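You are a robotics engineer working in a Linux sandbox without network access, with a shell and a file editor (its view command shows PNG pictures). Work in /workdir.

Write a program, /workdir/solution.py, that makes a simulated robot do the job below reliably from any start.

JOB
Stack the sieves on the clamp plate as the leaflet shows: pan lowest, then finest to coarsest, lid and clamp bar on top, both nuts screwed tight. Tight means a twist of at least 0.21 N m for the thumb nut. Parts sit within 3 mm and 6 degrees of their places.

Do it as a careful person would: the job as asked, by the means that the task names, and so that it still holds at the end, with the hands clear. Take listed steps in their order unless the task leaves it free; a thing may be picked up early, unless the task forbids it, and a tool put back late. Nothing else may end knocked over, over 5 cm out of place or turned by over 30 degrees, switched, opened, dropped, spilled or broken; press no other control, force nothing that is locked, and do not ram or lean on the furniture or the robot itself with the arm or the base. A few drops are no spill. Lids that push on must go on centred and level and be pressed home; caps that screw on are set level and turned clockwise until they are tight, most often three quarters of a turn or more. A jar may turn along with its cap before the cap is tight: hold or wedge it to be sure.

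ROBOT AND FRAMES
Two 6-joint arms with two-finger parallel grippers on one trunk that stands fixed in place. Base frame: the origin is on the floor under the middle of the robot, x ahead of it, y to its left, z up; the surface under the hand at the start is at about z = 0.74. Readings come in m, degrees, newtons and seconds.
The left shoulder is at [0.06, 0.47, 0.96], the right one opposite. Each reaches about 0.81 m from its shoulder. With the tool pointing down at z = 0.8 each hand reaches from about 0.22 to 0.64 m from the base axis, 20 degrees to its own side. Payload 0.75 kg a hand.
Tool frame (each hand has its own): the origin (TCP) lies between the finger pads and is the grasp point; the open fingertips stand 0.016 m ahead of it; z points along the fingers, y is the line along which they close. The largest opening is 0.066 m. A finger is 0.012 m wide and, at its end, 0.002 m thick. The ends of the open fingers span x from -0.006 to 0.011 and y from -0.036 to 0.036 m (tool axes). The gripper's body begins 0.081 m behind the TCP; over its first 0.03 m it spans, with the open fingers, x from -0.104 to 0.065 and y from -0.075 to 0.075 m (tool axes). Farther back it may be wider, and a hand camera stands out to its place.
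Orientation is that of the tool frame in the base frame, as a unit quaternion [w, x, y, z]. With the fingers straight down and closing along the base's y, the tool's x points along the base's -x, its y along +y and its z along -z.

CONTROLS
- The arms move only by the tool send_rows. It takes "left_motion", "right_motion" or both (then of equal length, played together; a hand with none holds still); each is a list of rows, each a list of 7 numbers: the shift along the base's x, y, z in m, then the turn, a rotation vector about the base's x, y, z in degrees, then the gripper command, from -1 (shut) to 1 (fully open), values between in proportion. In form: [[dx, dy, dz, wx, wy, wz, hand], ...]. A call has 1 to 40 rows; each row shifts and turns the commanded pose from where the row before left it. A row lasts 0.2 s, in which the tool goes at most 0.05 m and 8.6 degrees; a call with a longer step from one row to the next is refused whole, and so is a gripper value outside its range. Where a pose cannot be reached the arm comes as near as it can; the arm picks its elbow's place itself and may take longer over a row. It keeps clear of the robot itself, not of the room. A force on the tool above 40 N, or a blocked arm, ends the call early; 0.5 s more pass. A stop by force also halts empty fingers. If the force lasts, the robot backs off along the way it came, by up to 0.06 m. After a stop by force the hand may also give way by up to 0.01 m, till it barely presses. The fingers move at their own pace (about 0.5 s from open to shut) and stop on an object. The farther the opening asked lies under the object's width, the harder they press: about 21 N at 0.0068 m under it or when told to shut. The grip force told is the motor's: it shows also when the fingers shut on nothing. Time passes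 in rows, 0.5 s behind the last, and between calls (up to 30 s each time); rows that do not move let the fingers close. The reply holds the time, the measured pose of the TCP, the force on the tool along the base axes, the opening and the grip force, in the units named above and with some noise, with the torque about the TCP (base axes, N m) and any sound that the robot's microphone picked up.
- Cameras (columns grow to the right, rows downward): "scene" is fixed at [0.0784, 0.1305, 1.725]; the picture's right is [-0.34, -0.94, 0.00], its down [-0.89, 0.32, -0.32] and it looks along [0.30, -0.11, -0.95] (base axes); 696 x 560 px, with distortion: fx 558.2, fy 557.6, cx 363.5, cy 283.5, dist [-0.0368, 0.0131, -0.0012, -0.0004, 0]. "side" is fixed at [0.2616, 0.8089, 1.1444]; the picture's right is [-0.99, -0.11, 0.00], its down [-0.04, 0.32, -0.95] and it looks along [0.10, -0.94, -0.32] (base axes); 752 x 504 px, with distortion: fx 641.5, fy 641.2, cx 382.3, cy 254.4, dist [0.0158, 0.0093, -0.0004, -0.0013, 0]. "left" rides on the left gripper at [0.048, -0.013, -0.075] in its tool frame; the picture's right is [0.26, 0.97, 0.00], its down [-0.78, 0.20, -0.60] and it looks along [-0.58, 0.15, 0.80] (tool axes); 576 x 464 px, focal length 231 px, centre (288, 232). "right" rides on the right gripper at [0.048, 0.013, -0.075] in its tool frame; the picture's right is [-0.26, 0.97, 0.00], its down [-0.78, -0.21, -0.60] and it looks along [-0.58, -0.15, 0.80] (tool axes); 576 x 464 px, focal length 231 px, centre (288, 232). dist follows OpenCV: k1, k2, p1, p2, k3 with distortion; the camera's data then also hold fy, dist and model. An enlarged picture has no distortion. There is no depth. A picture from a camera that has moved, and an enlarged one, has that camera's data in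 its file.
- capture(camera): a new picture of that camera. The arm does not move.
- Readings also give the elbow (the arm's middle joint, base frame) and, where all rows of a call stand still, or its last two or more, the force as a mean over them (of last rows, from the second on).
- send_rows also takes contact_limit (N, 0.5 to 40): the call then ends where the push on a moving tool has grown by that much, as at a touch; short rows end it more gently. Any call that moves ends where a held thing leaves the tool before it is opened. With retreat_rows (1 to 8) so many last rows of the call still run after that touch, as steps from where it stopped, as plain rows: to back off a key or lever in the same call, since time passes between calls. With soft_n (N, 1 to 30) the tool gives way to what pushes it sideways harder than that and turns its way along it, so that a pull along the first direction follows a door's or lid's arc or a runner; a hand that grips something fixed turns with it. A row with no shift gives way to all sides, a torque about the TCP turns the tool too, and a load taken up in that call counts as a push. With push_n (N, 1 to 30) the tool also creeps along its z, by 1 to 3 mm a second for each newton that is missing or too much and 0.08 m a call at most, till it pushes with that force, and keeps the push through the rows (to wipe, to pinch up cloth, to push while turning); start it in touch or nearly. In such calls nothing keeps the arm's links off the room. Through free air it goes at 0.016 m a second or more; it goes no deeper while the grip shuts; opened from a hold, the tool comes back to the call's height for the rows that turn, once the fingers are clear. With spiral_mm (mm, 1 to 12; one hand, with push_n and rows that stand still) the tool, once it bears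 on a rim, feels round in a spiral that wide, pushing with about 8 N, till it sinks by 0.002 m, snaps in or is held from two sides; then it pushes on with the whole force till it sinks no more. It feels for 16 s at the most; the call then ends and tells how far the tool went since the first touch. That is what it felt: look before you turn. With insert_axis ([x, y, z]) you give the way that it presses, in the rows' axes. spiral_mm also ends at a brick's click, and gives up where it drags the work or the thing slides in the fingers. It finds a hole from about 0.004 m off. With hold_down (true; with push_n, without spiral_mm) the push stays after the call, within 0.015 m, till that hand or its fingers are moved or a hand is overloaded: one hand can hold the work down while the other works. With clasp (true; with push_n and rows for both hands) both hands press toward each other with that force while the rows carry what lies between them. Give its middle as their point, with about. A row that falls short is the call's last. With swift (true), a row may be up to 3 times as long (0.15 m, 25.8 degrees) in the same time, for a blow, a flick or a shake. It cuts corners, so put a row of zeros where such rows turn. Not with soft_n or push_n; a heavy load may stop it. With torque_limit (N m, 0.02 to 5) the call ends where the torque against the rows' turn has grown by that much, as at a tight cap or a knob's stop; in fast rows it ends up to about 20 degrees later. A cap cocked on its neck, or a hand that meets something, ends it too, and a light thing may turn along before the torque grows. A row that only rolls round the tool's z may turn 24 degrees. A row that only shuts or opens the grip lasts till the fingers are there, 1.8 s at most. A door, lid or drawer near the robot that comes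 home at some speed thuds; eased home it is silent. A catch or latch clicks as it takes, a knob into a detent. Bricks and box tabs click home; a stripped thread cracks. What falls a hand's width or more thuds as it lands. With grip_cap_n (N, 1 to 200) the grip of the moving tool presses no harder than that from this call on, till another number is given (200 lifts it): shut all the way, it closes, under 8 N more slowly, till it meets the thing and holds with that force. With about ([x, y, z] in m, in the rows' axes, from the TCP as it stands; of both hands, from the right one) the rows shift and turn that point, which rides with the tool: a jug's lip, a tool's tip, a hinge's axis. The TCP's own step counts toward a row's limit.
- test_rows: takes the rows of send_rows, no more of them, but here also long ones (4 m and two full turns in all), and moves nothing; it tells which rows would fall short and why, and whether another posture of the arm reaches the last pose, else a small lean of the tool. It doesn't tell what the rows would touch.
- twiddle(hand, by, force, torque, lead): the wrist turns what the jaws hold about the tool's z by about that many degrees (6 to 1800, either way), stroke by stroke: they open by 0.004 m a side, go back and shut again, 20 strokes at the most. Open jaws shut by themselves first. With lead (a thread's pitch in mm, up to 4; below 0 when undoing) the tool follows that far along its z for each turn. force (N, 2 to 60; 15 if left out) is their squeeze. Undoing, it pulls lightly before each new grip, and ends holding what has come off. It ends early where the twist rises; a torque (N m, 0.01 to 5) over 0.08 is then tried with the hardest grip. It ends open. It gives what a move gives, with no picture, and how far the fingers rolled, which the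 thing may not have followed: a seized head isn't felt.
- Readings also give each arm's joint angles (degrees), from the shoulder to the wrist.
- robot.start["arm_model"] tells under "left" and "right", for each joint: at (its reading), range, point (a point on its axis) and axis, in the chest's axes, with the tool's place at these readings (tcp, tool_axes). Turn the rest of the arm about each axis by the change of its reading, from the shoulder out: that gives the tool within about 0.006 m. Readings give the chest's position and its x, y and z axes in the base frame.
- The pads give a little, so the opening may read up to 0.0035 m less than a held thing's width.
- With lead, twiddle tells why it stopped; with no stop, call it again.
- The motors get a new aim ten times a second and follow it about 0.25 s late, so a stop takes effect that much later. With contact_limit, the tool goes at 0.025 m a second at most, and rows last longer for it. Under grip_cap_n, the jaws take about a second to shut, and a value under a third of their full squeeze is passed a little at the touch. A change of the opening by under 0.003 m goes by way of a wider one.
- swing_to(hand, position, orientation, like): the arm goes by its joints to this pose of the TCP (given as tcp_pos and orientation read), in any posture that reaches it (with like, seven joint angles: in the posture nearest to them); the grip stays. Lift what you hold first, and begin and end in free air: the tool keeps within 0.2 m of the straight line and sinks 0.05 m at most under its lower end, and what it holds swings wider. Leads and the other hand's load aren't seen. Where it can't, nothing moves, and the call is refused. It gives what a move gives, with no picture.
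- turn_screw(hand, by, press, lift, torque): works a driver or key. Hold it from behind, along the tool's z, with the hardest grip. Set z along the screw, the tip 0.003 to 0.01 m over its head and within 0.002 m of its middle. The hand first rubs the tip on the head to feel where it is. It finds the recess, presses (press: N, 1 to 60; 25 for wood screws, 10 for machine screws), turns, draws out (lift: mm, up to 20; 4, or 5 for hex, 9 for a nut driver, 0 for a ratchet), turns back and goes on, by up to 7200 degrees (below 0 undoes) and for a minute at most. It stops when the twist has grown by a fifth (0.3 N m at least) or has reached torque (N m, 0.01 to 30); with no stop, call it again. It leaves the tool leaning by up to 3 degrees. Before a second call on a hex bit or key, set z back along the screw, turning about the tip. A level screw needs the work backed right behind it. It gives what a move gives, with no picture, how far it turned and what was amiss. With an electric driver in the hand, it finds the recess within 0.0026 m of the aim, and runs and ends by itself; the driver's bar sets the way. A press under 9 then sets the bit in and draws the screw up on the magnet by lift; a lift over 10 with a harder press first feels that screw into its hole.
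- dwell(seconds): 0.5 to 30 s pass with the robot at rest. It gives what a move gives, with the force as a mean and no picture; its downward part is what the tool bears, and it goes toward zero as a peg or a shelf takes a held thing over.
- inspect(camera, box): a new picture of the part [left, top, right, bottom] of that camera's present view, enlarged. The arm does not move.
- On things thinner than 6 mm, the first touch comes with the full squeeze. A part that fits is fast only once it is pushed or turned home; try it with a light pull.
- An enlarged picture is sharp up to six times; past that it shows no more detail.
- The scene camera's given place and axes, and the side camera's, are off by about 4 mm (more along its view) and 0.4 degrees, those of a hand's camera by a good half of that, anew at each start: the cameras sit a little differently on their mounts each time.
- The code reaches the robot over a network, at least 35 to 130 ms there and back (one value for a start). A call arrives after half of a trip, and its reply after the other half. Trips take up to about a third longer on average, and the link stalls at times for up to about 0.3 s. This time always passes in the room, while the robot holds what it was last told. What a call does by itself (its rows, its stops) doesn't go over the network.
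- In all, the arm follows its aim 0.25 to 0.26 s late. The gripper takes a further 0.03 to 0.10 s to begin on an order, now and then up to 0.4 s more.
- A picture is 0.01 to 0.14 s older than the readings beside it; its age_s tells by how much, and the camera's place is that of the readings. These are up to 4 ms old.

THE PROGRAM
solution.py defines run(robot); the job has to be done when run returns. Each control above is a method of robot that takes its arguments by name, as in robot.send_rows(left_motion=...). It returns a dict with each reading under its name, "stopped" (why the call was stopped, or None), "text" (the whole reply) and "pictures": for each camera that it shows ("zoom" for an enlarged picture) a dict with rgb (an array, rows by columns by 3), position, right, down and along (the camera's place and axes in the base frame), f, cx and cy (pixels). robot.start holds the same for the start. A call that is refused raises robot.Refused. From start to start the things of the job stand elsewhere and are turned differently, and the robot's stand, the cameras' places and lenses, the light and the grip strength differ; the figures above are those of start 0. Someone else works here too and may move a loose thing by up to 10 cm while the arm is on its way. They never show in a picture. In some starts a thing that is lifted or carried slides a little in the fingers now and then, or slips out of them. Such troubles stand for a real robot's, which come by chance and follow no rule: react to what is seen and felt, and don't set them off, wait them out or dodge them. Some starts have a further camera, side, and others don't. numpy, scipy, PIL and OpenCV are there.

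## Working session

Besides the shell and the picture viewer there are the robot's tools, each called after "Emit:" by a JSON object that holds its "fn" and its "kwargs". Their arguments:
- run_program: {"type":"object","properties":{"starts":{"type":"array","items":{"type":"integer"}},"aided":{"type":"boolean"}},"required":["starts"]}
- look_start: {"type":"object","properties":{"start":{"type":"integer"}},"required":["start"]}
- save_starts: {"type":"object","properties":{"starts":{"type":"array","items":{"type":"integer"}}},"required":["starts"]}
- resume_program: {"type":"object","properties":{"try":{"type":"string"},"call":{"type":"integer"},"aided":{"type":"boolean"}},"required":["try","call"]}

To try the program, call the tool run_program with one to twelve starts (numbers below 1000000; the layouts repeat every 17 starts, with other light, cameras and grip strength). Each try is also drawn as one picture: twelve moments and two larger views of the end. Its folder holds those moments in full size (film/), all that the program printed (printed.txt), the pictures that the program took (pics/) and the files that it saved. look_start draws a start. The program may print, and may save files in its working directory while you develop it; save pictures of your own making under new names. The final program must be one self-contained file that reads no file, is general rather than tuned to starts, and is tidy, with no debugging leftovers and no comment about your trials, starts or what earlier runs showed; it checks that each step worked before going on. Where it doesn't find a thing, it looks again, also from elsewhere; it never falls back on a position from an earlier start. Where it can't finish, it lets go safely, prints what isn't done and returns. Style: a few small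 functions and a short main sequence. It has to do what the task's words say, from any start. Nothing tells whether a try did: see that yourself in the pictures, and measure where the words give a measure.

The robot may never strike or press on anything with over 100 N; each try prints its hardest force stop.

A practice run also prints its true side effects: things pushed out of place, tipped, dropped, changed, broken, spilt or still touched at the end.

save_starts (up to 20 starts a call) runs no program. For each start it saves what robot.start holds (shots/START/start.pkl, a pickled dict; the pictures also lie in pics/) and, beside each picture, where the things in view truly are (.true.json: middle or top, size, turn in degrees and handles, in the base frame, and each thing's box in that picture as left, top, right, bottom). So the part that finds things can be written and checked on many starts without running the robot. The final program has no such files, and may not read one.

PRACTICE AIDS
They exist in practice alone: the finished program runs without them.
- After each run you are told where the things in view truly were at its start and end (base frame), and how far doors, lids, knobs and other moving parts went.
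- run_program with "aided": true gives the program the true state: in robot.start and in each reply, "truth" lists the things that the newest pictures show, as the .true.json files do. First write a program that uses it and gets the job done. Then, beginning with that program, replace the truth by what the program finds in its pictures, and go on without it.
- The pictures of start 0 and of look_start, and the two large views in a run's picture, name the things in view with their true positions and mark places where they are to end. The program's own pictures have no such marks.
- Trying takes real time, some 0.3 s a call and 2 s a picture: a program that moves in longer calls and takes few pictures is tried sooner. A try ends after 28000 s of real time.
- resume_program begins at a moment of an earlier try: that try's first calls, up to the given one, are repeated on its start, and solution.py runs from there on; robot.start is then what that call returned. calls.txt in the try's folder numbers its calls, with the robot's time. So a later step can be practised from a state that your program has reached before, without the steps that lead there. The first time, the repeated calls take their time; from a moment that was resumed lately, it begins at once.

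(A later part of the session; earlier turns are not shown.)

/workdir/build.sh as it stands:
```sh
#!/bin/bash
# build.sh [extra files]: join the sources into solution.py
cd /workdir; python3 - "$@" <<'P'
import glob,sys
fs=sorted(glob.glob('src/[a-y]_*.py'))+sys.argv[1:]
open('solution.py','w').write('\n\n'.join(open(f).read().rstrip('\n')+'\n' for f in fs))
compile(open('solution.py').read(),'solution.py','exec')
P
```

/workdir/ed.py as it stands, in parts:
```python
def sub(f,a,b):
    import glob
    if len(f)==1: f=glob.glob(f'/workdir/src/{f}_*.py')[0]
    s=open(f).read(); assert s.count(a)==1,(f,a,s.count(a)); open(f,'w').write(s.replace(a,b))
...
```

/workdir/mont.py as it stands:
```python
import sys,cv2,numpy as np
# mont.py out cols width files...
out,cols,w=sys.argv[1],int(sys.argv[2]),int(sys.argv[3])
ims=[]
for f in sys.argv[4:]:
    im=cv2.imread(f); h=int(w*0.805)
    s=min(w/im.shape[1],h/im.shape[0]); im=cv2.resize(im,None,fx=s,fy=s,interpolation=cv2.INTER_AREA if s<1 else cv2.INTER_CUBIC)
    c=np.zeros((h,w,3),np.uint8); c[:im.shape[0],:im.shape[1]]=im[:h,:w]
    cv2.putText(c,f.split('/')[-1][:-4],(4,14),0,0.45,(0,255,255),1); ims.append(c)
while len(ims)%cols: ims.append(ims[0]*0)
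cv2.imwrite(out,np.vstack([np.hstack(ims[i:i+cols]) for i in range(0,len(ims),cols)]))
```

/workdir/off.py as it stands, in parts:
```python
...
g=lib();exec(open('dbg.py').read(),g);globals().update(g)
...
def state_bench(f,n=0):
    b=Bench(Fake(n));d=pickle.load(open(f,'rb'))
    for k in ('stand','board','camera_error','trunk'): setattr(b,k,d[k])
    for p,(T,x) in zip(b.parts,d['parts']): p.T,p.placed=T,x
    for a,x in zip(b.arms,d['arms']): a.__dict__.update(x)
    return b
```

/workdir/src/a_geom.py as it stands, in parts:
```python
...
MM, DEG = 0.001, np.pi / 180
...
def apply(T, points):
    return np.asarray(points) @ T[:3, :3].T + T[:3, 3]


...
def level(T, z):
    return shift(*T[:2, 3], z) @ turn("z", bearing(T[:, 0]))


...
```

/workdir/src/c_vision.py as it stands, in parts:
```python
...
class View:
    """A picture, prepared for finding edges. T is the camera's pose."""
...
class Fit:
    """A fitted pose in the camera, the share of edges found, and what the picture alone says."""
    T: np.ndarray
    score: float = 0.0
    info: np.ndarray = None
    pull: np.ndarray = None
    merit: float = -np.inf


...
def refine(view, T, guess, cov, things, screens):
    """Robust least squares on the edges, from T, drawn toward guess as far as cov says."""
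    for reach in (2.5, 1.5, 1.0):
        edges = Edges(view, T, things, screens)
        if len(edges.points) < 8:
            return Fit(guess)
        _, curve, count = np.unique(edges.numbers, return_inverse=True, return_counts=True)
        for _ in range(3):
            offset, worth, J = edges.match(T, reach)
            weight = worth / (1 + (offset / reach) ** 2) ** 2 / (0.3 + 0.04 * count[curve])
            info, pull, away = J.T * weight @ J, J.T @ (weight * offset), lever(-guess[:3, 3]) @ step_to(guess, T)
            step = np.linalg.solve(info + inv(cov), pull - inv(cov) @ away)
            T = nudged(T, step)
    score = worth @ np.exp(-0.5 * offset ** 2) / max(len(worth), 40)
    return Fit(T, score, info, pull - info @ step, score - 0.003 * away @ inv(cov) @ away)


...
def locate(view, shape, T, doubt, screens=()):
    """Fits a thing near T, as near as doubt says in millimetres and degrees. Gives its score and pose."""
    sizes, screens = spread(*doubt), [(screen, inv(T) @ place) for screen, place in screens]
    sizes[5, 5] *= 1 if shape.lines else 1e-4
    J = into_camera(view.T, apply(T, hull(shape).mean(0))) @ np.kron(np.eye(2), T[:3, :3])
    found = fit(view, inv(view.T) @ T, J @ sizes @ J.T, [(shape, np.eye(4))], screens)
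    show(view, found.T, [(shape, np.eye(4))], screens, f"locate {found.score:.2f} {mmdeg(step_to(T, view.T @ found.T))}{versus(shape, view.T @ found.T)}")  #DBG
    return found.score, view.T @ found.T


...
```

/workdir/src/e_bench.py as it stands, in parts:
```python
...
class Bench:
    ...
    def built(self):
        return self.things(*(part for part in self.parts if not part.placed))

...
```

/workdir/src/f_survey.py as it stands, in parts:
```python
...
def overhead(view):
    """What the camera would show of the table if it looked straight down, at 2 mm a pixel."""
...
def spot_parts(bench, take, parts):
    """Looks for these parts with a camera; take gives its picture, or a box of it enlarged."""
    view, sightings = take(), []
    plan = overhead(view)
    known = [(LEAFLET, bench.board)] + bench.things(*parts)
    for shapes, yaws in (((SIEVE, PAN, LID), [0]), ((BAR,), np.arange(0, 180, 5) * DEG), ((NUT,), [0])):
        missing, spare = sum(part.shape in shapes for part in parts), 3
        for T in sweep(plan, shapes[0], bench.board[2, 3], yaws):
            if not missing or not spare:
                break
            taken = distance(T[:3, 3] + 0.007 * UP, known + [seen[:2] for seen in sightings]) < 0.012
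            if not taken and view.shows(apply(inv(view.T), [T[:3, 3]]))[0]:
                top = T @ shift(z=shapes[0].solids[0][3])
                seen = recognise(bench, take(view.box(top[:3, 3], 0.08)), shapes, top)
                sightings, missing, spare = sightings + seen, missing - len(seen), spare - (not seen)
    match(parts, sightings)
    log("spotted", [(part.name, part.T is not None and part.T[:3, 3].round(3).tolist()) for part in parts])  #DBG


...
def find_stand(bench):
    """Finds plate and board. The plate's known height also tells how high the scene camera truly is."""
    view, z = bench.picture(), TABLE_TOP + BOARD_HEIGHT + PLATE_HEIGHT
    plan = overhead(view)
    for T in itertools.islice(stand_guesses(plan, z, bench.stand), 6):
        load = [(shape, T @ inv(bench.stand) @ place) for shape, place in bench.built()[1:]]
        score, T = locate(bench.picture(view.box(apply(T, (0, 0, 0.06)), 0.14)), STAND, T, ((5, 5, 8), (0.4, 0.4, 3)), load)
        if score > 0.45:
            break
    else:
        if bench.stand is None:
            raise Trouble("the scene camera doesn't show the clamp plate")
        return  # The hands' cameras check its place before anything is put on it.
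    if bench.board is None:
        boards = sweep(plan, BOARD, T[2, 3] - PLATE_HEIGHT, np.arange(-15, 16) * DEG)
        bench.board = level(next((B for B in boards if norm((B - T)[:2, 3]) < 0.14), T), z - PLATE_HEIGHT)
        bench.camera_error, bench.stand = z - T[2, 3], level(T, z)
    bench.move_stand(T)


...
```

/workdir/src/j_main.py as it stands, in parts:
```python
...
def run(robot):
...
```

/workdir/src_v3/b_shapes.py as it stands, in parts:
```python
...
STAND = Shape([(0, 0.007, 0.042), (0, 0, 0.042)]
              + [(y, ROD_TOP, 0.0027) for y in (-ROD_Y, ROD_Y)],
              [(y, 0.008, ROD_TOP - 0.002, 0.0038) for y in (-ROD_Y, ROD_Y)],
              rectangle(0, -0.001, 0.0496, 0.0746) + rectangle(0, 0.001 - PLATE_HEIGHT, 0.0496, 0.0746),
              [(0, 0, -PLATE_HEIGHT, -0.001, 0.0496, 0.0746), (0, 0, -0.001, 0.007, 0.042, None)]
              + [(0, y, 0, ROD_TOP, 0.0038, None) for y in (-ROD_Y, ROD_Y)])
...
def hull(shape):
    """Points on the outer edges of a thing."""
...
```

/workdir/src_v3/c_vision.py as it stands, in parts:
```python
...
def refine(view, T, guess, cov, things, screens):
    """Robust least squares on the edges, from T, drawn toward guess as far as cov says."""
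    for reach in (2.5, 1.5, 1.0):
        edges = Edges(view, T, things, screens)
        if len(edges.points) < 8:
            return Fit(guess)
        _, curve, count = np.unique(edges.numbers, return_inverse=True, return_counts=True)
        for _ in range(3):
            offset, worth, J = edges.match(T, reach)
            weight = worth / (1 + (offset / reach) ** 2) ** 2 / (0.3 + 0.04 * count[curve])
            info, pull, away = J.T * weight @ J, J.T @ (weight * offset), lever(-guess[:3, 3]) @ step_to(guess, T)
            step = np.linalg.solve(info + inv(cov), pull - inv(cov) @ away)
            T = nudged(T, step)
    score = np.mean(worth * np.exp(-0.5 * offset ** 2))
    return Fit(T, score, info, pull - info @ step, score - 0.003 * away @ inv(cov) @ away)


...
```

```bash
cd /workdir; for s in 133 134 136 137 139 140; do echo == $s; grep -B4 "TROUBLE the clamp plate" runs/042_start$s/log.txt | cut -c1-170 | head -40; done
```

```text
== 133
90 at grasp [0.3 0.3 1.2 0.1 -0.0 0.1]
90 shut [0.8 0.7 1.7 0.2 -0.4 0.1] 0.0282 32.6
91 d097 locate 0.82 [1.2 1.6 0.6 -0.2 -0.2 -0.0] ERR thumb  [1.5 2.1 0.4] tilt 0.6/1
92 d098 sight 0.24 [0.0 0.0 0.0 0.0 0.0 0.0] vague 0.48 sag [-0.4 -0.0 -0.3 0.0 0.0 0.0]
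92 TROUBLE the clamp plate isn't where it was attempt>put_on>place>seat>take_bearings
--
102 d110 locate 0.79 [-0.6 1.3 -0.4 -0.4 0.3 0.0] ERR thumb  [-0.3 0.5 -0.7] tilt 0.6/0
102 left [-0.8 -0.0 -0.8] 0.6
102 stroke left 17 40.0
102 d111 sight 0.24 [0.0 0.0 0.0 0.0 0.0 0.0] vague 1.13 sag [0.1 -0.0 0.0 0.0 0.0 0.0]
102 TROUBLE the clamp plate isn't where it was attempt>put_on>run_down>reach_nut>take_bearings
--
105 d116 locate 0.23 [-1.6 -0.2 -0.4 -6.0 2.3 2.5] ERR thumb  [1.1 9.2 3.4] tilt 41.1/0
105 spotted [('right nut', [0.539, -0.335, 0.741])]
105 stroke left 17 40.0
106 d117 sight 0.22 [0.0 0.0 0.0 0.0 0.0 0.0] vague 1.15 sag [0.1 -0.0 0.0 0.0 0.0 0.0]
106 TROUBLE the clamp plate isn't where it was attempt>put_on>run_down>reach_nut>take_bearings
== 134
89 at grasp [0.4 0.3 0.3 -0.0 0.1 0.2]
89 shut [0.0 0.2 0.2 0.0 0.2 0.1] 0.0167 27.5
89 d102 locate 0.68 [0.0 0.1 1.8 0.8 0.8 0.0] ERR sieve  [4.2 3.9 0.5] tilt 0.2/0
90 d103 sight 0.32 [0.0 0.0 0.0 0.0 0.0 0.0] vague 0.64 sag [-0.0 -0.0 -0.2 0.0 0.0 -0.0]
90 TROUBLE the clamp plate isn't where it was attempt>put_on>place>seat>take_bearings
== 136
97 at grasp [-0.1 0.4 -0.6 -0.0 -0.1 -0.2]
97 shut [-0.0 0.6 -0.4 0.1 -0.3 0.0] 0.0287 31.1
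97 d104 locate 0.92 [-0.6 1.3 -0.5 0.1 0.1 -0.0] ERR thumb  [7.6 6.0 -0.2] tilt 0.7/0
98 d105 sight 0.20 [0.0 0.0 0.0 0.0 0.0 0.0] vague 0.62 sag [0.1 -0.2 0.1 -0.0 0.0 -0.0]
98 TROUBLE the clamp plate isn't where it was attempt>put_on>place>seat>take_bearings
--
108 d117 locate 0.77 [-0.3 1.3 0.0 -0.1 0.0 0.0] ERR thumb  [7.5 6.5 -0.0] tilt 0.4/0
108 left [-0.4 -0.1 -0.1] 0.4
108 stroke left 20 40.0
109 d118 sight 0.31 [0.0 0.0 0.0 0.0 0.0 0.0] vague 1.37 sag [0.5 -0.1 -0.0 0.0 0.1 0.0]
109 TROUBLE the clamp plate isn't where it was attempt>put_on>run_down>reach_nut>take_bearings
== 137
92 at grasp [0.3 -0.3 0.5 -0.1 0.1 0.0]
92 shut [1.1 2.0 1.2 0.3 -0.4 0.3] 0.0279 33.8
93 d100 locate 0.87 [-0.8 3.3 1.0 0.5 0.9 0.1] ERR thumb  [3.0 5.0 -0.0] tilt 13.9/15
94 d101 sight 0.27 [0.0 0.0 0.0 0.0 0.0 0.0] vague 0.54 sag [2.0 -0.2 -0.5 -0.0 0.0 -0.0]
94 TROUBLE the clamp plate isn't where it was attempt>put_on>place>seat>take_bearings
--
100 at grasp [-0.5 0.7 0.9 0.0 0.1 -0.1]
100 shut [0.5 1.2 1.0 -0.1 0.2 -0.1] 0.0286 32.7
100 d110 locate 0.81 [0.9 1.0 -0.0 0.2 0.2 -0.0] ERR thumb  [0.3 1.2 0.6] tilt 0.2/0
101 d111 sight 0.27 [0.0 0.0 0.0 0.0 0.0 0.0] vague 0.70 sag [-1.6 -1.2 1.4 0.0 -0.1 -0.0]
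101 TROUBLE the clamp plate isn't where it was attempt>put_on>place>seat>take_bearings
--
107 at grasp [0.2 -0.4 0.9 -0.3 -0.3 0.1]
107 shut [0.2 -0.3 0.9 -0.1 -0.3 0.2] 0.0284 33.0
108 d120 locate 0.84 [0.3 0.1 0.1 0.0 -0.4 -0.0] ERR thumb  [1.9 0.7 0.4] tilt 0.9/1
109 d121 sight 0.32 [0.0 0.0 0.0 0.0 0.0 0.0] vague 0.84 sag [-1.6 -1.2 1.4 0.0 -0.1 -0.0]
109 TROUBLE the clamp plate isn't where it was attempt>put_on>place>seat>take_bearings
--
115 at grasp [-0.4 0.2 -0.2 -0.0 0.1 0.0]
115 shut [0.4 0.3 0.3 -0.0 -0.1 0.0] 0.0288 32.9
115 d130 locate 0.84 [1.0 -0.5 -0.2 -0.3 -0.7 -0.0] ERR thumb  [-0.6 1.1 0.1] tilt 0.5/0
116 d131 sight 0.32 [0.0 0.0 0.0 0.0 0.0 0.0] vague 0.84 sag [-1.6 -1.2 1.4 0.0 -0.1 -0.0]
116 TROUBLE the clamp plate isn't where it was attempt>put_on>place>seat>take_bearings
--
122 at grasp [-0.3 0.0 -0.9 -0.0 -0.0 -0.2]
122 shut [0.3 0.5 -0.7 -0.2 -0.0 0.0] 0.0287 33.1
123 d140 locate 0.83 [0.9 0.4 0.0 0.1 -0.2 0.0] ERR thumb  [1.5 2.1 0.1] tilt 0.4/0
124 d141 sight 0.30 [0.0 0.0 0.0 0.0 0.0 0.0] vague 0.66 sag [-1.6 -1.2 1.4 0.0 -0.1 -0.0]
124 TROUBLE the clamp plate isn't where it was attempt>put_on>place>seat>take_bearings
--
130 at grasp [0.4 0.1 0.8 0.0 -0.2 0.0]
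130 shut [0.3 -0.2 1.0 -0.1 -0.2 0.0] 0.0289 33.0
131 d150 locate 0.84 [0.8 -0.3 0.1 -0.1 -0.0 0.0] ERR thumb  [2.0 1.0 -0.1] tilt 0.2/0
132 d151 sight 0.32 [0.0 0.0 0.0 0.0 0.0 0.0] vague 0.82 sag [-1.6 -1.2 1.4 0.0 -0.1 -0.0]
132 TROUBLE the clamp plate isn't where it was attempt>put_on>place>seat>take_bearings
== 139
116 d117 locate 0.81 [-1.2 1.0 0.2 0.7 0.4 -0.0] ERR thumb  [-1.5 13.2 -0.4] tilt 0.3/0
116 left [-0.3 0.3 -0.5] 0.3
116 stroke left 17 40.0
117 d118 sight 0.24 [0.0 0.0 0.0 0.0 0.0 0.0] vague 1.10 sag [0.2 -0.1 0.1 0.0 -0.0 -0.0]
117 TROUBLE the clamp plate isn't where it was attempt>put_on>run_down>reach_nut>take_bearings
--
120 d124 locate 0.58 [-5.9 -1.1 -3.2 0.2 26.9 0.2] ERR thumb  [0.7 12.6 1.8] tilt 20.1/15
120 spotted [('right nut', [0.352, -0.098, 0.743])]
120 stroke left 17 40.0
121 d125 sight 0.19 [0.0 0.0 0.0 0.0 0.0 0.0] vague 1.24 sag [0.2 -0.1 0.1 0.0 -0.0 -0.0]
121 TROUBLE the clamp plate isn't where it was attempt>put_on>run_down>reach_nut>take_bearings
== 140
117 d113 locate 0.81 [-0.9 0.8 0.2 -0.0 -0.1 -0.0] ERR thumb  [1.3 1.7 -0.1] tilt 0.3/0
117 left [-0.7 0.5 -0.2] 0.3
117 stroke left 18 40.0
118 d114 sight 0.26 [0.0 0.0 0.0 0.0 0.0 0.0] vague 1.15 sag [0.3 -0.1 0.2 0.0 -0.0 -0.0]
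118 TROUBLE the clamp plate isn't where it was attempt>put_on>run_down>reach_nut>take_bearings
--
121 d119 locate 0.23 [0.2 0.7 1.0 3.5 -1.6 -1.7] ERR thumb  [1.4 9.4 3.8] tilt 50.6/0
121 spotted [('right nut', [0.495, -0.333, 0.739])]
121 stroke left 18 40.0
122 d120 sight 0.23 [0.0 0.0 0.0 0.0 0.0 0.0] vague 1.20 sag [0.3 -0.1 0.2 0.0 -0.0 -0.0]
122 TROUBLE the clamp plate isn't where it was attempt>put_on>run_down>reach_nut>take_bearings
--
125 d125 locate 0.22 [0.1 0.8 0.7 3.1 -1.1 -1.2] ERR thumb  [1.4 9.5 3.5] tilt 50.2/0
125 spotted [('right nut', [0.495, -0.332, 0.74])]
125 stroke left 18 40.0
126 d126 sight 0.31 [0.0 0.0 0.0 0.0 0.0 0.0] vague 1.36 sag [0.3 -0.1 0.2 0.0 -0.0 -0.0]
126 TROUBLE the clamp plate isn't where it was attempt>put_on>run_down>reach_nut>take_bearings
```

```bash
cd /workdir; for s in 131 132 133 134 135 136 137 138 139 140 141 142; do echo == $s $(grep "stand moved" runs/042_start$s/log.txt | awk '{printf "%.1f ", $4}'); done
```

```text
== 131 0.0 0.1 0.0 0.1 0.3 0.4 0.7 0.4 0.6 0.1 0.5 0.8 0.9 1.3 0.7
== 132 0.0 0.2 0.5 0.5 0.5 0.4 0.4 0.4 0.3 0.3 0.5 3.6 1.4 1.3 2.7 0.7
== 133 0.0 0.2 0.2 0.1 0.1 0.1 0.2 0.2 0.3 1.0 1.0 1.2 1.2 1.2 0.8 0.5 0.8 1.4
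== 134 0.0 0.1 0.1 0.2 0.4 0.9 0.2 0.5 0.5 0.5 0.5 0.7 0.8 1.0 0.8 0.9 1.0
== 135 0.0 0.1 0.1 0.1 0.1 0.1 0.1 0.1 0.1 0.2 2.8 0.6 0.7 0.8 0.7
== 136 0.0 0.3 0.6 0.6 0.8 0.7 0.4 0.8 0.7 0.7 0.5 0.6 0.9 1.2 1.4 1.6 1.6
== 137 0.0 1.5 4.9 3.8 3.8 0.1 0.1 0.2 0.2 0.1 0.1 0.1 0.1 0.1 0.1 0.1
== 138 0.0 0.1 0.1 0.1 0.1 0.1 0.1 0.1 0.1 0.1 2.3 0.7 0.8 0.6 0.6
== 139 0.0 0.2 0.1 0.2 0.3 0.3 0.2 0.1 0.1 0.1 0.8 0.1 0.2 0.1 1.9 4.3 1.2 1.0
== 140 0.0 0.2 0.2 0.2 0.2 0.2 0.2 0.1 0.1 0.4 0.4 0.5 0.4 0.1 0.3 3.7 0.9 1.1
== 141 0.0 0.0 0.6 0.1 0.6 0.2 0.6 0.3 0.5 0.5 0.3 4.0 2.9 1.1 1.4
== 142 0.0 0.1 0.1 0.2 0.2 0.2 0.1 0.3 0.3 0.3 0.8 0.5 1.2 1.4 1.3
```

```bash
cd /workdir; for s in 137 135 138 141 132; do echo == $s; grep -B2 "stand moved" runs/042_start$s/log.txt | cut -c1-150 | grep -v "^--" | grep -v "left \[" ; done
```

```text
== 137
1 ##### state0.pkl finding the kit t= None 22:51:55
3 d001 locate 0.74 [0.5 2.9 -9.1 0.2 0.1 0.2]
4 stand moved 0.0
41 ##### state65.pkl putting on the pan t= None 22:56:39
43 d041 locate 0.71 [0.7 -1.2 3.8 0.1 -0.2 0.1]
43 stand moved 1.4966108630490842
47 ##### state99.pkl putting on the finest sieve t= None 22:58:04
48 d048 locate 0.73 [1.1 -4.6 8.2 -0.3 -0.1 0.1]
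48 stand moved 4.87801707550822
53 ##### state138.pkl putting on the fine sieve t= None 22:59:33
55 d055 locate 0.71 [-0.5 3.7 3.6 0.1 -0.1 -0.1]
55 stand moved 3.7689810718829015
59 ##### state179.pkl putting on the medium sieve t= None 23:00:57
61 d062 locate 0.70 [0.6 -3.7 8.4 -0.3 -0.1 0.0]
61 stand moved 3.7521785520090196
65 ##### state215.pkl putting on the coarse sieve t= None 23:02:22
67 d069 locate 0.70 [-0.0 -0.1 8.6 -0.3 -0.1 -0.0]
67 stand moved 0.09497554331967502
72 ##### state248.pkl putting on the coarsest sieve t= None 23:03:40
73 d076 locate 0.69 [-0.0 -0.1 8.7 -0.3 -0.1 -0.0]
73 stand moved 0.06626537901494847
78 ##### state290.pkl putting on the lid t= None 23:05:11
79 d083 locate 0.69 [-0.0 0.1 7.9 -0.3 -0.2 -0.0]
79 stand moved 0.18341167670090433
83 ##### state332.pkl putting on the clamp bar t= None 23:06:44
85 d090 locate 0.69 [-0.1 0.1 7.8 -0.3 -0.2 -0.0]
85 stand moved 0.19874756237964192
89 ##### state373.pkl putting on the left nut t= None 23:08:17
90 d097 locate 0.67 [-0.0 0.1 8.0 -0.3 -0.1 -0.1]
90 stand moved 0.1469763415988484
94 down [1.8 -1.0 -0.3]
96 d102 locate 0.68 [-0.0 -0.0 8.5 -0.3 -0.1 -0.1]
96 stand moved 0.13705931450969838
102 down [-1.9 0.7 -0.2]
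103 d112 locate 0.67 [-0.0 0.0 8.3 -0.3 -0.1 -0.1]
103 stand moved 0.11604172085338184
110 down [-1.4 0.2 1.0]
111 d122 locate 0.68 [-0.0 -0.0 8.4 -0.3 -0.1 -0.1]
111 stand moved 0.10988867808575188
117 down [0.5 0.2 0.3]
118 d132 locate 0.68 [-0.0 0.0 8.3 -0.3 -0.1 -0.1]
118 stand moved 0.11859201010479886
125 down [1.7 -0.5 0.2]
126 d142 locate 0.68 [-0.0 0.1 8.2 -0.3 -0.1 -0.1]
126 stand moved 0.1329361560046112
132 down [-0.2 1.0 0.2]
133 d152 locate 0.68 [-0.0 -0.0 8.4 -0.3 -0.1 -0.1]
133 stand moved 0.12770397653875049
== 135
1 ##### state0.pkl finding the kit t= None 22:51:05
2 d001 locate 0.81 [-1.2 1.1 -1.0 -0.2 -0.0 0.0]
3 stand moved 0.0
40 ##### state64.pkl putting on the pan t= None 22:55:24
42 d044 locate 0.81 [0.0 0.0 0.2 -0.2 -0.0 -0.0]
42 stand moved 0.05080352199069963
47 ##### state93.pkl putting on the finest sieve t= None 22:56:41
48 d051 locate 0.81 [0.0 0.0 0.4 -0.2 -0.0 0.0]
48 stand moved 0.055837609575060836
53 ##### state127.pkl putting on the fine sieve t= None 22:58:03
55 d058 locate 0.79 [0.0 -0.0 0.3 -0.2 -0.1 0.0]
55 stand moved 0.05822891783458054
60 ##### state166.pkl putting on the medium sieve t= None 22:59:30
61 d065 locate 0.79 [0.1 -0.0 0.5 -0.2 -0.0 0.0]
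61 stand moved 0.07219756634986406
65 ##### state201.pkl putting on the coarse sieve t= None 23:00:43
66 d072 locate 0.79 [0.0 -0.0 0.2 -0.2 -0.1 -0.0]
66 stand moved 0.06159454205627769
71 ##### state240.pkl putting on the coarsest sieve t= None 23:02:09
72 d079 locate 0.78 [0.0 -0.0 0.4 -0.2 -0.1 -0.0]
72 stand moved 0.08128785672489111
77 ##### state277.pkl putting on the lid t= None 23:03:40
79 d086 locate 0.78 [0.1 0.0 0.9 -0.2 -0.1 -0.0]
79 stand moved 0.11089135386283222
83 ##### state314.pkl putting on the clamp bar t= None 23:04:56
84 d093 locate 0.79 [0.1 0.0 1.0 -0.2 -0.0 -0.0]
84 stand moved 0.11250916995266769
89 ##### state360.pkl putting on the left nut t= None 23:06:48
90 d100 locate 0.79 [0.1 0.1 1.6 -0.2 -0.0 -0.0]
90 stand moved 0.17948965028703903
101 ##### state478.pkl putting on the right nut t= None 23:16:33
102 d116 locate 0.77 [1.1 0.8 2.1 -0.1 -0.1 0.9]
102 stand moved 2.753193503420696
113 ##### state606.pkl snugging the right nut t= 1261.4 23:26:29
114 d131 locate 0.75 [0.4 -0.0 2.3 0.0 0.1 -0.2]
114 stand moved 0.6143094159511993
119 ##### state644.pkl tightening the left nut t= None 23:29:15
120 d139 locate 0.74 [0.4 -0.1 2.0 0.1 0.1 -0.2]
120 stand moved 0.6926472606639557
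126 ##### state693.pkl tightening the right nut t= None 23:31:32
127 d149 locate 0.72 [0.7 0.1 3.1 0.1 0.4 -0.1]
127 stand moved 0.822474636304944
131 gap [0.2 0.0 -0.5] counted 0.9
132 d156 locate 0.72 [0.6 0.1 2.7 0.0 0.2 -0.1]
132 stand moved 0.7389363777422611
== 138
1 ##### state0.pkl finding the kit t= None 22:52:00
3 d001 locate 0.82 [1.2 0.3 -0.3 -0.2 -0.2 -0.4]
4 stand moved 0.0
41 ##### state64.pkl putting on the pan t= None 22:56:44
43 d041 locate 0.82 [0.0 0.1 -0.2 -0.3 -0.2 -0.0]
43 stand moved 0.06892702471650256
48 ##### state99.pkl putting on the finest sieve t= None 22:58:08
49 d048 locate 0.81 [-0.1 0.0 0.3 -0.3 -0.3 0.0]
49 stand moved 0.11805313883051191
54 ##### state130.pkl putting on the fine sieve t= None 22:59:21
56 d055 locate 0.82 [-0.1 -0.0 0.3 -0.2 -0.3 0.0]
56 stand moved 0.1334599124921789
60 ##### state167.pkl putting on the medium sieve t= None 23:00:36
61 d062 locate 0.81 [-0.1 -0.0 0.4 -0.2 -0.3 0.0]
61 stand moved 0.14060742245799512
66 ##### state201.pkl putting on the coarse sieve t= None 23:01:50
67 d069 locate 0.80 [-0.1 -0.0 0.3 -0.2 -0.2 0.0]
67 stand moved 0.09710851941473886
72 ##### state239.pkl putting on the coarsest sieve t= None 23:03:12
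73 d076 locate 0.81 [-0.1 -0.0 0.4 -0.2 -0.2 0.0]
73 stand moved 0.117191291973189
78 ##### state274.pkl putting on the lid t= None 23:04:26
79 d083 locate 0.84 [-0.0 -0.0 0.2 -0.2 -0.2 -0.0]
79 stand moved 0.07094218666264498
84 ##### state316.pkl putting on the clamp bar t= None 23:06:05
85 d090 locate 0.84 [-0.0 -0.0 0.2 -0.2 -0.2 -0.0]
85 stand moved 0.0633655014942158
89 ##### state354.pkl putting on the left nut t= None 23:07:37
90 d097 locate 0.83 [-0.1 0.0 0.4 -0.2 -0.2 0.0]
90 stand moved 0.12000264674535842
101 ##### state479.pkl putting on the right nut t= None 23:18:30
102 d113 locate 0.83 [0.8 0.6 0.5 -0.2 -0.2 0.8]
102 stand moved 2.3200924190040104
113 ##### state608.pkl snugging the right nut t= 1267.7 23:28:21
114 d128 locate 0.84 [-0.0 -0.4 0.2 -0.0 -0.4 -0.3]
114 stand moved 0.7429683581564963
119 ##### state656.pkl tightening the left nut t= None 23:31:00
120 d138 locate 0.84 [0.3 -0.5 0.2 -0.0 -0.4 -0.1]
120 stand moved 0.7726274342865121
127 ##### state714.pkl tightening the right nut t= None 23:33:45
128 d150 locate 0.84 [0.3 -0.4 0.1 -0.0 -0.4 -0.1]
128 stand moved 0.5901636456455442
132 gap [0.3 0.1 -0.3] counted 0.9
133 d156 locate 0.84 [0.3 -0.4 0.3 -0.0 -0.4 -0.1]
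133 stand moved 0.6157159771562171
== 141
1 ##### state0.pkl finding the kit t= None 22:52:02
3 d001 locate 0.76 [3.0 -2.1 -10.3 0.3 -0.4 0.3]
4 stand moved 0.0
42 ##### state63.pkl putting on the pan t= None 22:56:48
43 d038 locate 0.74 [0.0 -0.0 0.0 0.3 -0.4 0.0]
43 stand moved 0.022007836440990306
48 ##### state101.pkl putting on the finest sieve t= None 22:58:07
49 d045 locate 0.72 [-0.4 0.4 2.1 0.6 -0.1 0.0]
49 stand moved 0.609916165988309
55 ##### state141.pkl putting on the fine sieve t= None 22:59:35
56 d052 locate 0.71 [-0.0 0.1 0.4 0.2 -0.4 -0.0]
56 stand moved 0.13651992120170248
61 ##### state171.pkl putting on the medium sieve t= None 23:00:42
62 d059 locate 0.71 [-0.4 0.4 2.1 0.6 -0.1 0.0]
62 stand moved 0.6046240003924591
67 ##### state205.pkl putting on the coarse sieve t= None 23:02:01
68 d066 locate 0.71 [-0.1 0.1 0.5 0.3 -0.4 -0.0]
68 stand moved 0.1546114353981093
73 ##### state236.pkl putting on the coarsest sieve t= None 23:03:10
74 d073 locate 0.73 [-0.4 0.4 2.1 0.6 -0.1 0.0]
74 stand moved 0.6320939377266135
79 ##### state285.pkl putting on the lid t= None 23:04:49
80 d080 locate 0.73 [0.1 -0.1 -0.2 0.2 -0.4 -0.1]
80 stand moved 0.2854298172951497
85 ##### state334.pkl putting on the clamp bar t= None 23:06:31
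87 d087 locate 0.72 [0.2 -0.3 -0.6 0.2 -0.4 -0.1]
87 stand moved 0.5047402663340861
91 ##### state380.pkl putting on the left nut t= None 23:08:38
93 d094 locate 0.72 [0.2 -0.3 -0.6 0.2 -0.3 -0.1]
93 stand moved 0.5040696552064261
105 ##### state515.pkl putting on the right nut t= 994.5 23:18:27
106 d111 locate 0.72 [0.2 0.1 0.2 0.2 -0.4 0.0]
106 stand moved 0.27542614796722065
116 ##### state620.pkl snugging the right nut t= 1277.1 23:26:39
117 d124 locate 0.74 [3.3 -1.8 -12.9 -0.1 -0.2 0.2]
117 stand moved 4.018150664790354
125 ##### state684.pkl tightening the left nut t= None 23:30:45
126 d136 locate 0.74 [-1.5 1.8 -0.8 0.0 -0.5 0.4]
126 stand moved 2.9161359935893443
135 ##### state758.pkl tightening the right nut t= None 23:34:56
136 d150 locate 0.73 [0.0 0.5 0.2 0.1 -0.4 -0.5]
136 stand moved 1.0927982841554733
140 gap [0.2 0.3 -1.0] counted 1.1
141 d156 locate 0.74 [1.1 -0.6 -3.6 -0.3 -0.5 -0.1]
141 stand moved 1.436638635554427
== 132
1 ##### state0.pkl finding the kit t= None 22:51:57
3 d001 locate 0.76 [-1.3 0.0 6.4 -0.5 -0.5 -0.1]
4 stand moved 0.0
43 ##### state65.pkl putting on the pan t= None 22:56:41
44 d047 locate 0.78 [-0.1 -0.0 0.1 -0.5 -0.5 -0.1]
44 stand moved 0.17766416221262796
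49 ##### state100.pkl putting on the finest sieve t= None 22:58:05
50 d054 locate 0.73 [-0.4 0.0 1.0 -0.5 -0.5 -0.1]
50 stand moved 0.5293674294437059
55 ##### state135.pkl putting on the fine sieve t= None 22:59:22
56 d061 locate 0.72 [-0.3 0.0 0.8 -0.5 -0.5 -0.1]
56 stand moved 0.4556830561070608
61 ##### state180.pkl putting on the medium sieve t= None 23:00:52
62 d068 locate 0.71 [-0.4 0.0 0.9 -0.5 -0.5 -0.1]
62 stand moved 0.5213240242547308
67 ##### state222.pkl putting on the coarse sieve t= None 23:02:23
69 d075 locate 0.71 [-0.3 0.0 0.7 -0.5 -0.6 -0.1]
69 stand moved 0.4217232701509794
74 ##### state255.pkl putting on the coarsest sieve t= None 23:03:40
75 d082 locate 0.72 [-0.3 0.0 0.7 -0.5 -0.5 -0.1]
75 stand moved 0.3740789267547042
78 TROUBLE stopped in row 8 (left hand): the held thing left the tool; the commanded pose is now the measured one attempt>put_on>place>seat>travel>go>
79 d086 locate 0.72 [-0.3 0.0 0.8 -0.5 -0.6 -0.0]
79 stand moved 0.40113832964082513
91 ##### state320.pkl putting on the lid t= None 23:06:17
92 d109 locate 0.72 [-0.2 -0.0 0.3 -0.5 -0.5 -0.1]
92 stand moved 0.27680180052551057
103 ##### state384.pkl putting on the clamp bar t= None 23:08:29
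105 d119 locate 0.72 [-0.2 -0.0 0.5 -0.5 -0.6 -0.1]
105 stand moved 0.3104596244988037
110 ##### state424.pkl putting on the left nut t= None 23:10:22
110 d126 locate 0.73 [-0.4 0.0 1.1 -0.4 -0.5 -0.0]
110 stand moved 0.462646939464482
123 ##### state581.pkl putting on the right nut t= None 23:22:37
124 d144 locate 0.72 [-1.8 1.1 1.8 -0.4 -0.5 1.0]
124 stand moved 3.6291804872142874
134 ##### state697.pkl snugging the right nut t= None 23:30:22
135 d159 locate 0.71 [-1.2 0.3 4.9 -0.2 -0.0 -0.1]
135 stand moved 1.3837185614538836
142 ##### state750.pkl tightening the left nut t= None 23:33:00
143 d170 locate 0.71 [-0.1 -0.5 2.3 -0.2 0.1 -0.5]
143 stand moved 1.2505970028840707
153 ##### state836.pkl tightening the right nut t= None 23:37:30
154 d186 locate 0.73 [-1.9 0.7 2.1 -0.4 -0.3 -0.4]
154 stand moved 2.674776976784411
158 gap [0.4 -0.0 -0.3] counted 0.9
159 d192 locate 0.73 [-0.2 -0.2 3.0 -0.3 -0.2 -0.3]
159 stand moved 0.6699397390004991
```

```bash
cd /workdir; python3 mont.py /tmp/m.png 2 900 runs/042_start137/d001.jpg runs/042_start137/d048.jpg runs/042_start137/d055.jpg runs/042_start137/d101.jpg
```

```text
(no output)
```

View /tmp/m.png

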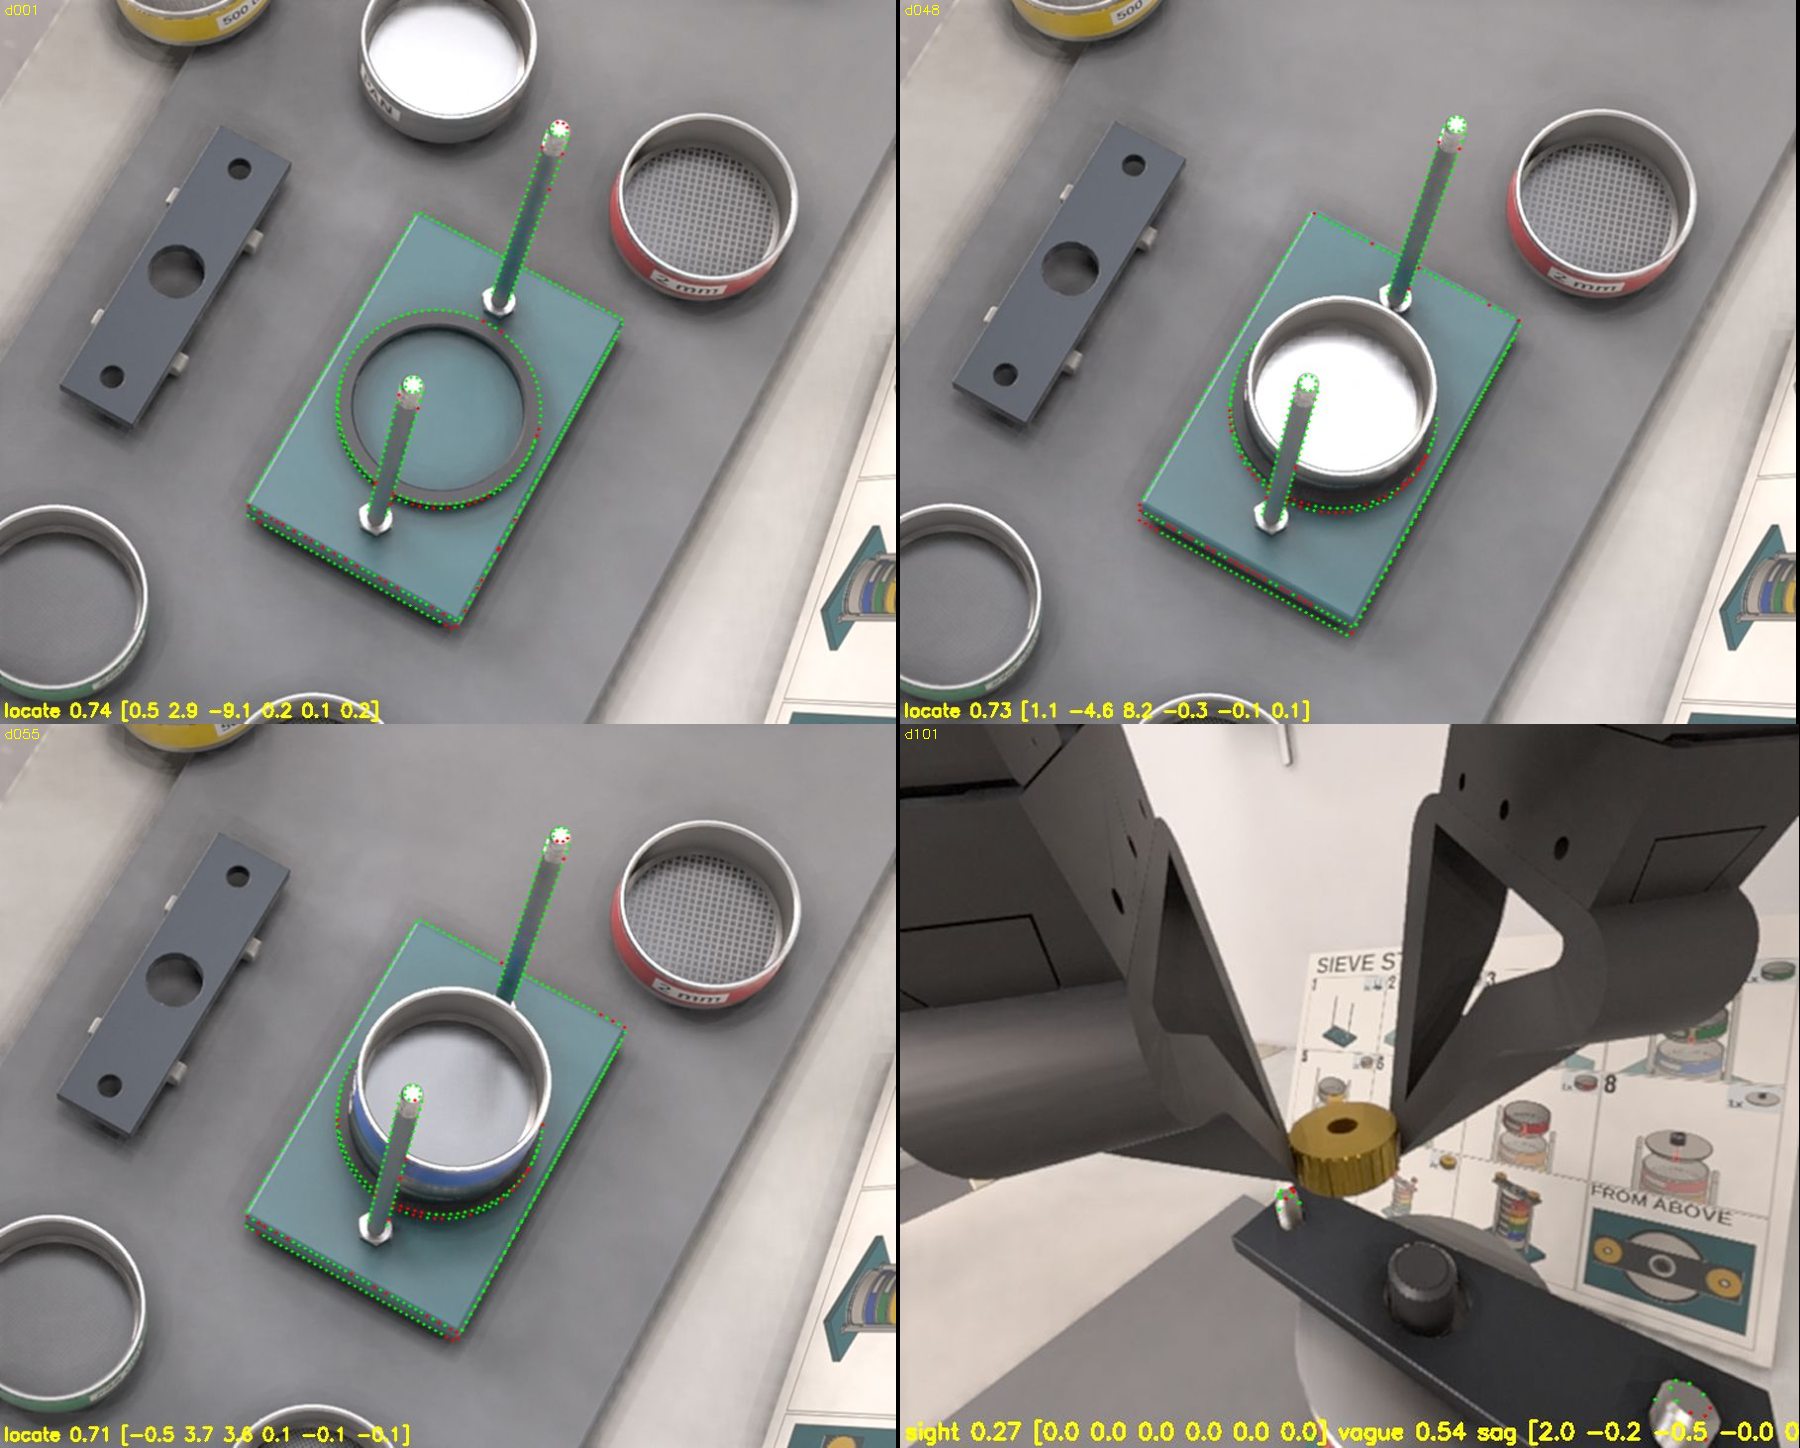

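```bash
cd /workdir; cat ed.py; python3 - <<'P'
from ed import *
sub('c','''    """A fitted pose in the camera, the share of edges found, and what the picture alone says."""
    T: np.ndarray
    score: float = 0.0
''','''    """A fitted pose in the camera, the share found of so many edge points, and what the picture alone says."""
    T: np.ndarray
    score: float = 0.0
    count: int = 0
''')
sub('c','''    score = worth @ np.exp(-0.5 * offset ** 2) / max(len(worth), 40)
    return Fit(T, score, info,''','''    score = np.mean(worth * np.exp(-0.5 * offset ** 2))
    return Fit(T, score, len(worth), info,''')
sub('c','''    return found.score, view.T @ found.T''','''    return found.score * min(found.count / 40, 1), view.T @ found.T''')
sub('c','''f"locate {found.score:.2f} ''','''f"locate {found.score:.2f} n{found.count} ''')
sub('f','''    plan = overhead(view)
    for T in itertools.islice(stand_guesses''','''    plan, doubt = overhead(view), ((5, 5, 8 if bench.stand is None else 0.1), (0.4, 0.4, 3))
    for T in itertools.islice(stand_guesses''')
sub('f','''STAND, T, ((5, 5, 8), (0.4, 0.4, 3)), load)''','''STAND, T, doubt, load)''')
P
./build.sh dbg.py; ls runs/042_start137/pics | head -30; head -20 runs/042_start137/calls.txt | cut -c1-150; cat off.py | head -40
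```

```text
def sub(f,a,b):
    import glob
    if len(f)==1: f=glob.glob(f'/workdir/src/{f}_*.py')[0]
    s=open(f).read(); assert s.count(a)==1,(f,a,s.count(a)); open(f,'w').write(s.replace(a,b))
def cut(f,a,b,new):
    import glob
    if len(f)==1: f=glob.glob(f'/workdir/src/{f}_*.py')[0]
    s=open(f).read(); i=s.index(a); j=s.index(b,i) if b else len(s); open(f,'w').write(s[:i]+new+s[j:])
000_left.json
000_left.png
000_right.json
000_right.png
000_scene.json
000_scene.png
000_side.json
000_side.png
004_scene.json
004_scene.png
005_zoom.json
005_zoom.png
006_scene.json
006_scene.png
007_zoom.json
007_zoom.png
008_zoom.json
008_zoom.png
009_zoom.json
009_zoom.png
010_zoom.json
010_zoom.png
011_zoom.json
011_zoom.png
012_zoom.json
012_zoom.png
014_zoom.json
014_zoom.png
015_zoom.json
015_zoom.png
1 4.7 s send_rows
2 8.7 s send_rows
3 8.8 s capture
4 10.5 s inspect
5 12.2 s capture
6 12.6 s inspect
7 13.6 s inspect
8 14.7 s inspect
9 15.7 s inspect
10 16.7 s inspect
11 17.7 s inspect
12 18.9 s inspect
13 20.8 s inspect
14 21.7 s inspect
15 22.9 s inspect
16 24.3 s capture
17 30.9 s send_rows
18 32.1 s send_rows
19 32.3 s capture
20 37.5 s send_rows
from dv import *
import sys,time
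g=lib();exec(open('dbg.py').read(),g);globals().update(g)
g['log']=print
class Fake:
    def __init__(s,n): s.start=pickle.load(open(f'shots/{n}/start.pkl','rb'))
def fake_bench(n):
    b=Bench(Fake(n));truth_bench(b,truth(n));return b
def state_bench(f,n=0):
    b=Bench(Fake(n));d=pickle.load(open(f,'rb'))
    for k in ('stand','board','camera_error','trunk'): setattr(b,k,d[k])
    for p,(T,x) in zip(b.parts,d['parts']): p.T,p.placed=T,x
    for a,x in zip(b.arms,d['arms']): a.__dict__.update(x)
    return b
```

```bash
cd /workdir; cat dv.py | head -40; nproc; cat > d1.py <<'P'
from off import *
import json,glob,re,os
from multiprocessing import Pool
g['show']=lambda *a,**k:None
def load(f):
    d=json.load(open(f[:-4]+'.json')); d['rgb']=cv2.imread(f)[:,:,::-1]; return View(d)
def one(run):
    out=[]
    sts=sorted(int(re.findall(r'state(\d+)',f)[0]) for f in glob.glob(run+'/state*.pkl'))[1:]
    b0=state_bench(f'{run}/state{sts[0]}.pkl')
    zs=sorted(int(os.path.basename(f).split('_')[0]) for f in glob.glob(run+'/pics/*_scene.png'))
    for n in sts[:-1]:
        b=state_bench(f'{run}/state{n}.pkl')
        k=[z for z in zs if z>n]
        if not k or not os.path.exists(f'{run}/pics/{k[0]+1:03d}_zoom.png'): continue
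        v=load(f'{run}/pics/{k[0]+1:03d}_zoom.png'); v.T[2,3]+=b.camera_error
        T=b0.stand
        ld=[(s,T@inv(b.stand)@p) for s,p in b.built()[1:]]
        sc,F=locate(v,STAND,T,((5,5,.1),(.4,.4,3)),ld)
        F=level(F,T[2,3])
        out.append('%.1f(%.2f)'%(norm(apply(F-T,hull(STAND)),axis=1).max()/MM,sc))
    return run[-3:]+' '+' '.join(out)
with Pool(4) as p:
    for r in p.imap(one,sorted(glob.glob('runs/042_*'))): print(r)
P
python3 d1.py
```

```text
import numpy as np, json, cv2, pickle, glob
np.set_printoptions(suppress=True,linewidth=200,precision=4)
def load(f):
    p=json.load(open(f[:-4]+'.json')); p={k:(np.array(v) if isinstance(v,list) else v) for k,v in p.items()}
    p['rgb']=cv2.imread(f)[:,:,::-1].copy(); return p
def ray(p,u,v): return p['along']+p['right']*(u-p['cx'])/p['f']+p['down']*(v-p['cy'])/p['f']
def hit(p,u,v,val,ax=2):
    d=ray(p,u,v); return p['position']+d*(val-p['position'][ax])/d[ax]
def plot(series,title='',w=300,h=240,dots=False):
    im=np.full((h,w,3),255,np.uint8); X=np.concatenate([s[0] for s in series]);Y=np.concatenate([s[1] for s in series])
    x0,x1,y0,y1=X.min(),X.max()+1e-9,Y.min(),Y.max()+1e-9
    f=lambda x,y:np.c_[10+(np.array(x)-x0)/(x1-x0)*(w-20),h-16-(np.array(y)-y0)/(y1-y0)*(h-34)].round().astype(np.int32)
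    cols=[(200,0,0),(0,150,0),(0,0,220),(0,150,200),(200,0,200),(0,0,0)]
    if y0<0<y1: cv2.polylines(im,[f([x0,x1],[0,0])],False,(200,200,200))
    for i,(x,y) in enumerate(series):
        if not dots: cv2.polylines(im,[f(x,y)],False,cols[i%6],1,cv2.LINE_AA)
        for p in f(x,y): cv2.circle(im,tuple(map(int,p)),1,cols[i%6],-1)
    cv2.putText(im,f'{title} y[{y0:.2f},{y1:.2f}]',(4,12),0,.42,(0,0,0),1); cv2.putText(im,f'x[{x0:.2f},{x1:.2f}]',(4,h-3),0,.42,(0,0,0),1)
    return im
def grid(ims,cols):
    ims=list(ims)
    while len(ims)%cols: ims.append(ims[0]*0)
    return np.vstack([np.hstack(ims[i:i+cols]) for i in range(0,len(ims),cols)])
def lib(*names):
    g={'__name__':'dv'}
    for f in sorted(glob.glob('/workdir/src/[a-y]_*.py')):
        if not names or f.split('/')[-1][0] in names: exec(compile(open(f).read(),f,'exec'),g)
    return g
def overlay(g,view,T,things,screens=(),im=None,s=2,col=None):
    if im is None:
        im=(255*(view.rgb/255)**.7).astype(np.uint8)[:,:,::-1].copy(); im[view.blocked>0]//=2
        im=cv2.resize(im,None,fx=s,fy=s,interpolation=cv2.INTER_CUBIC)
    e=g['Edges'](view,T,things,screens)
    if len(e.points):
        px,n,J=e.project(T); o,w,_=e.match(T,1.0)
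        for p,k in zip(px,w*np.exp(-.5*o**2)): cv2.circle(im,tuple(int(round(((x+.5)*s-.5)*8)) for x in p),8,col or ((0,255,0) if k>.4 else (0,0,255)),-1,cv2.LINE_AA,3)
    return im
def truth(s):
    T={}
    for f in glob.glob(f'/workdir/shots/{s%17}/pics/*.true.json'):
2
131 0.0(0.70) 0.1(0.66) 0.1(0.65) 0.1(0.64) 0.2(0.64) 0.2(0.65) 0.0(0.65) 0.1(0.65) 0.2(0.63) 0.4(0.63) 0.5(0.65) 0.5(0.65) 1.2(0.66)
132 0.1(0.78) 0.2(0.73) 0.2(0.72) 0.2(0.71) 0.2(0.71) 0.2(0.71) 0.2(0.72) 0.2(0.72) 0.2(0.72) 3.3(0.71) 3.4(0.70) 3.4(0.70) 4.3(0.73)
133 0.0(0.74) 0.1(0.75) 0.1(0.75) 0.1(0.74) 0.1(0.74) 0.1(0.74) 0.1(0.73) 0.1(0.73) 0.5(0.72) 0.7(0.73) 0.4(0.75) 0.5(0.75) 0.8(0.75)
134 0.1(0.75) 0.1(0.75) 0.1(0.74) 0.3(0.74) 0.3(0.74) 0.3(0.74) 0.3(0.74) 0.4(0.74) 0.7(0.74) 0.6(0.76) 0.9(0.76) 0.9(0.76) 0.7(0.76)
135 0.0(0.81) 0.0(0.81) 0.0(0.79) 0.0(0.79) 0.0(0.79) 0.1(0.78) 0.1(0.79) 0.0(0.78) 0.1(0.79) 2.5(0.77) 2.5(0.80) 2.5(0.80) 2.5(0.79)
136 0.1(0.67) 0.1(0.63) 0.2(0.61) 0.3(0.61) 0.5(0.60) 0.2(0.60) 0.3(0.60) 0.2(0.59) 0.5(0.60) 0.5(0.57) 0.8(0.59) 0.8(0.59) 0.8(0.59)
137 0.1(0.74) 0.1(0.76) 0.1(0.77) 0.2(0.73) 0.2(0.72) 0.3(0.69) 0.3(0.70) 0.3(0.70) 0.3(0.69)
138 0.0(0.82) 0.1(0.81) 0.1(0.81) 0.1(0.81) 0.1(0.81) 0.1(0.80) 0.1(0.81) 0.1(0.84) 0.1(0.83) 2.5(0.83) 1.7(0.84) 1.7(0.84) 2.2(0.84)
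139 0.0(0.70) 0.1(0.66) 0.1(0.65) 0.1(0.66) 0.2(0.66) 0.2(0.66) 0.1(0.65) 0.1(0.65) 0.2(0.64) 0.0(0.66) 1.4(0.66) 3.0(0.62) 2.1(0.65)
140 0.1(0.78) 0.1(0.74) 0.1(0.72) 0.1(0.72) 0.1(0.73) 0.1(0.73) 0.1(0.72) 0.1(0.73) 0.1(0.73) 0.4(0.73) 0.5(0.74) 3.9(0.74) 4.5(0.72)
141 0.0(0.74) 0.1(0.72) 0.1(0.71) 0.1(0.71) 0.1(0.70) 0.1(0.71) 0.2(0.73) 0.3(0.72) 0.3(0.71) 0.3(0.73) 1.2(0.73) 2.5(0.73) 2.1(0.73)
142 0.1(0.74) 0.2(0.71) 0.2(0.71) 0.2(0.71) 0.2(0.71) 0.2(0.71) 0.2(0.73) 0.2(0.72) 0.2(0.72) 0.5(0.74) 0.5(0.77) 1.3(0.76) 1.5(0.76)
```

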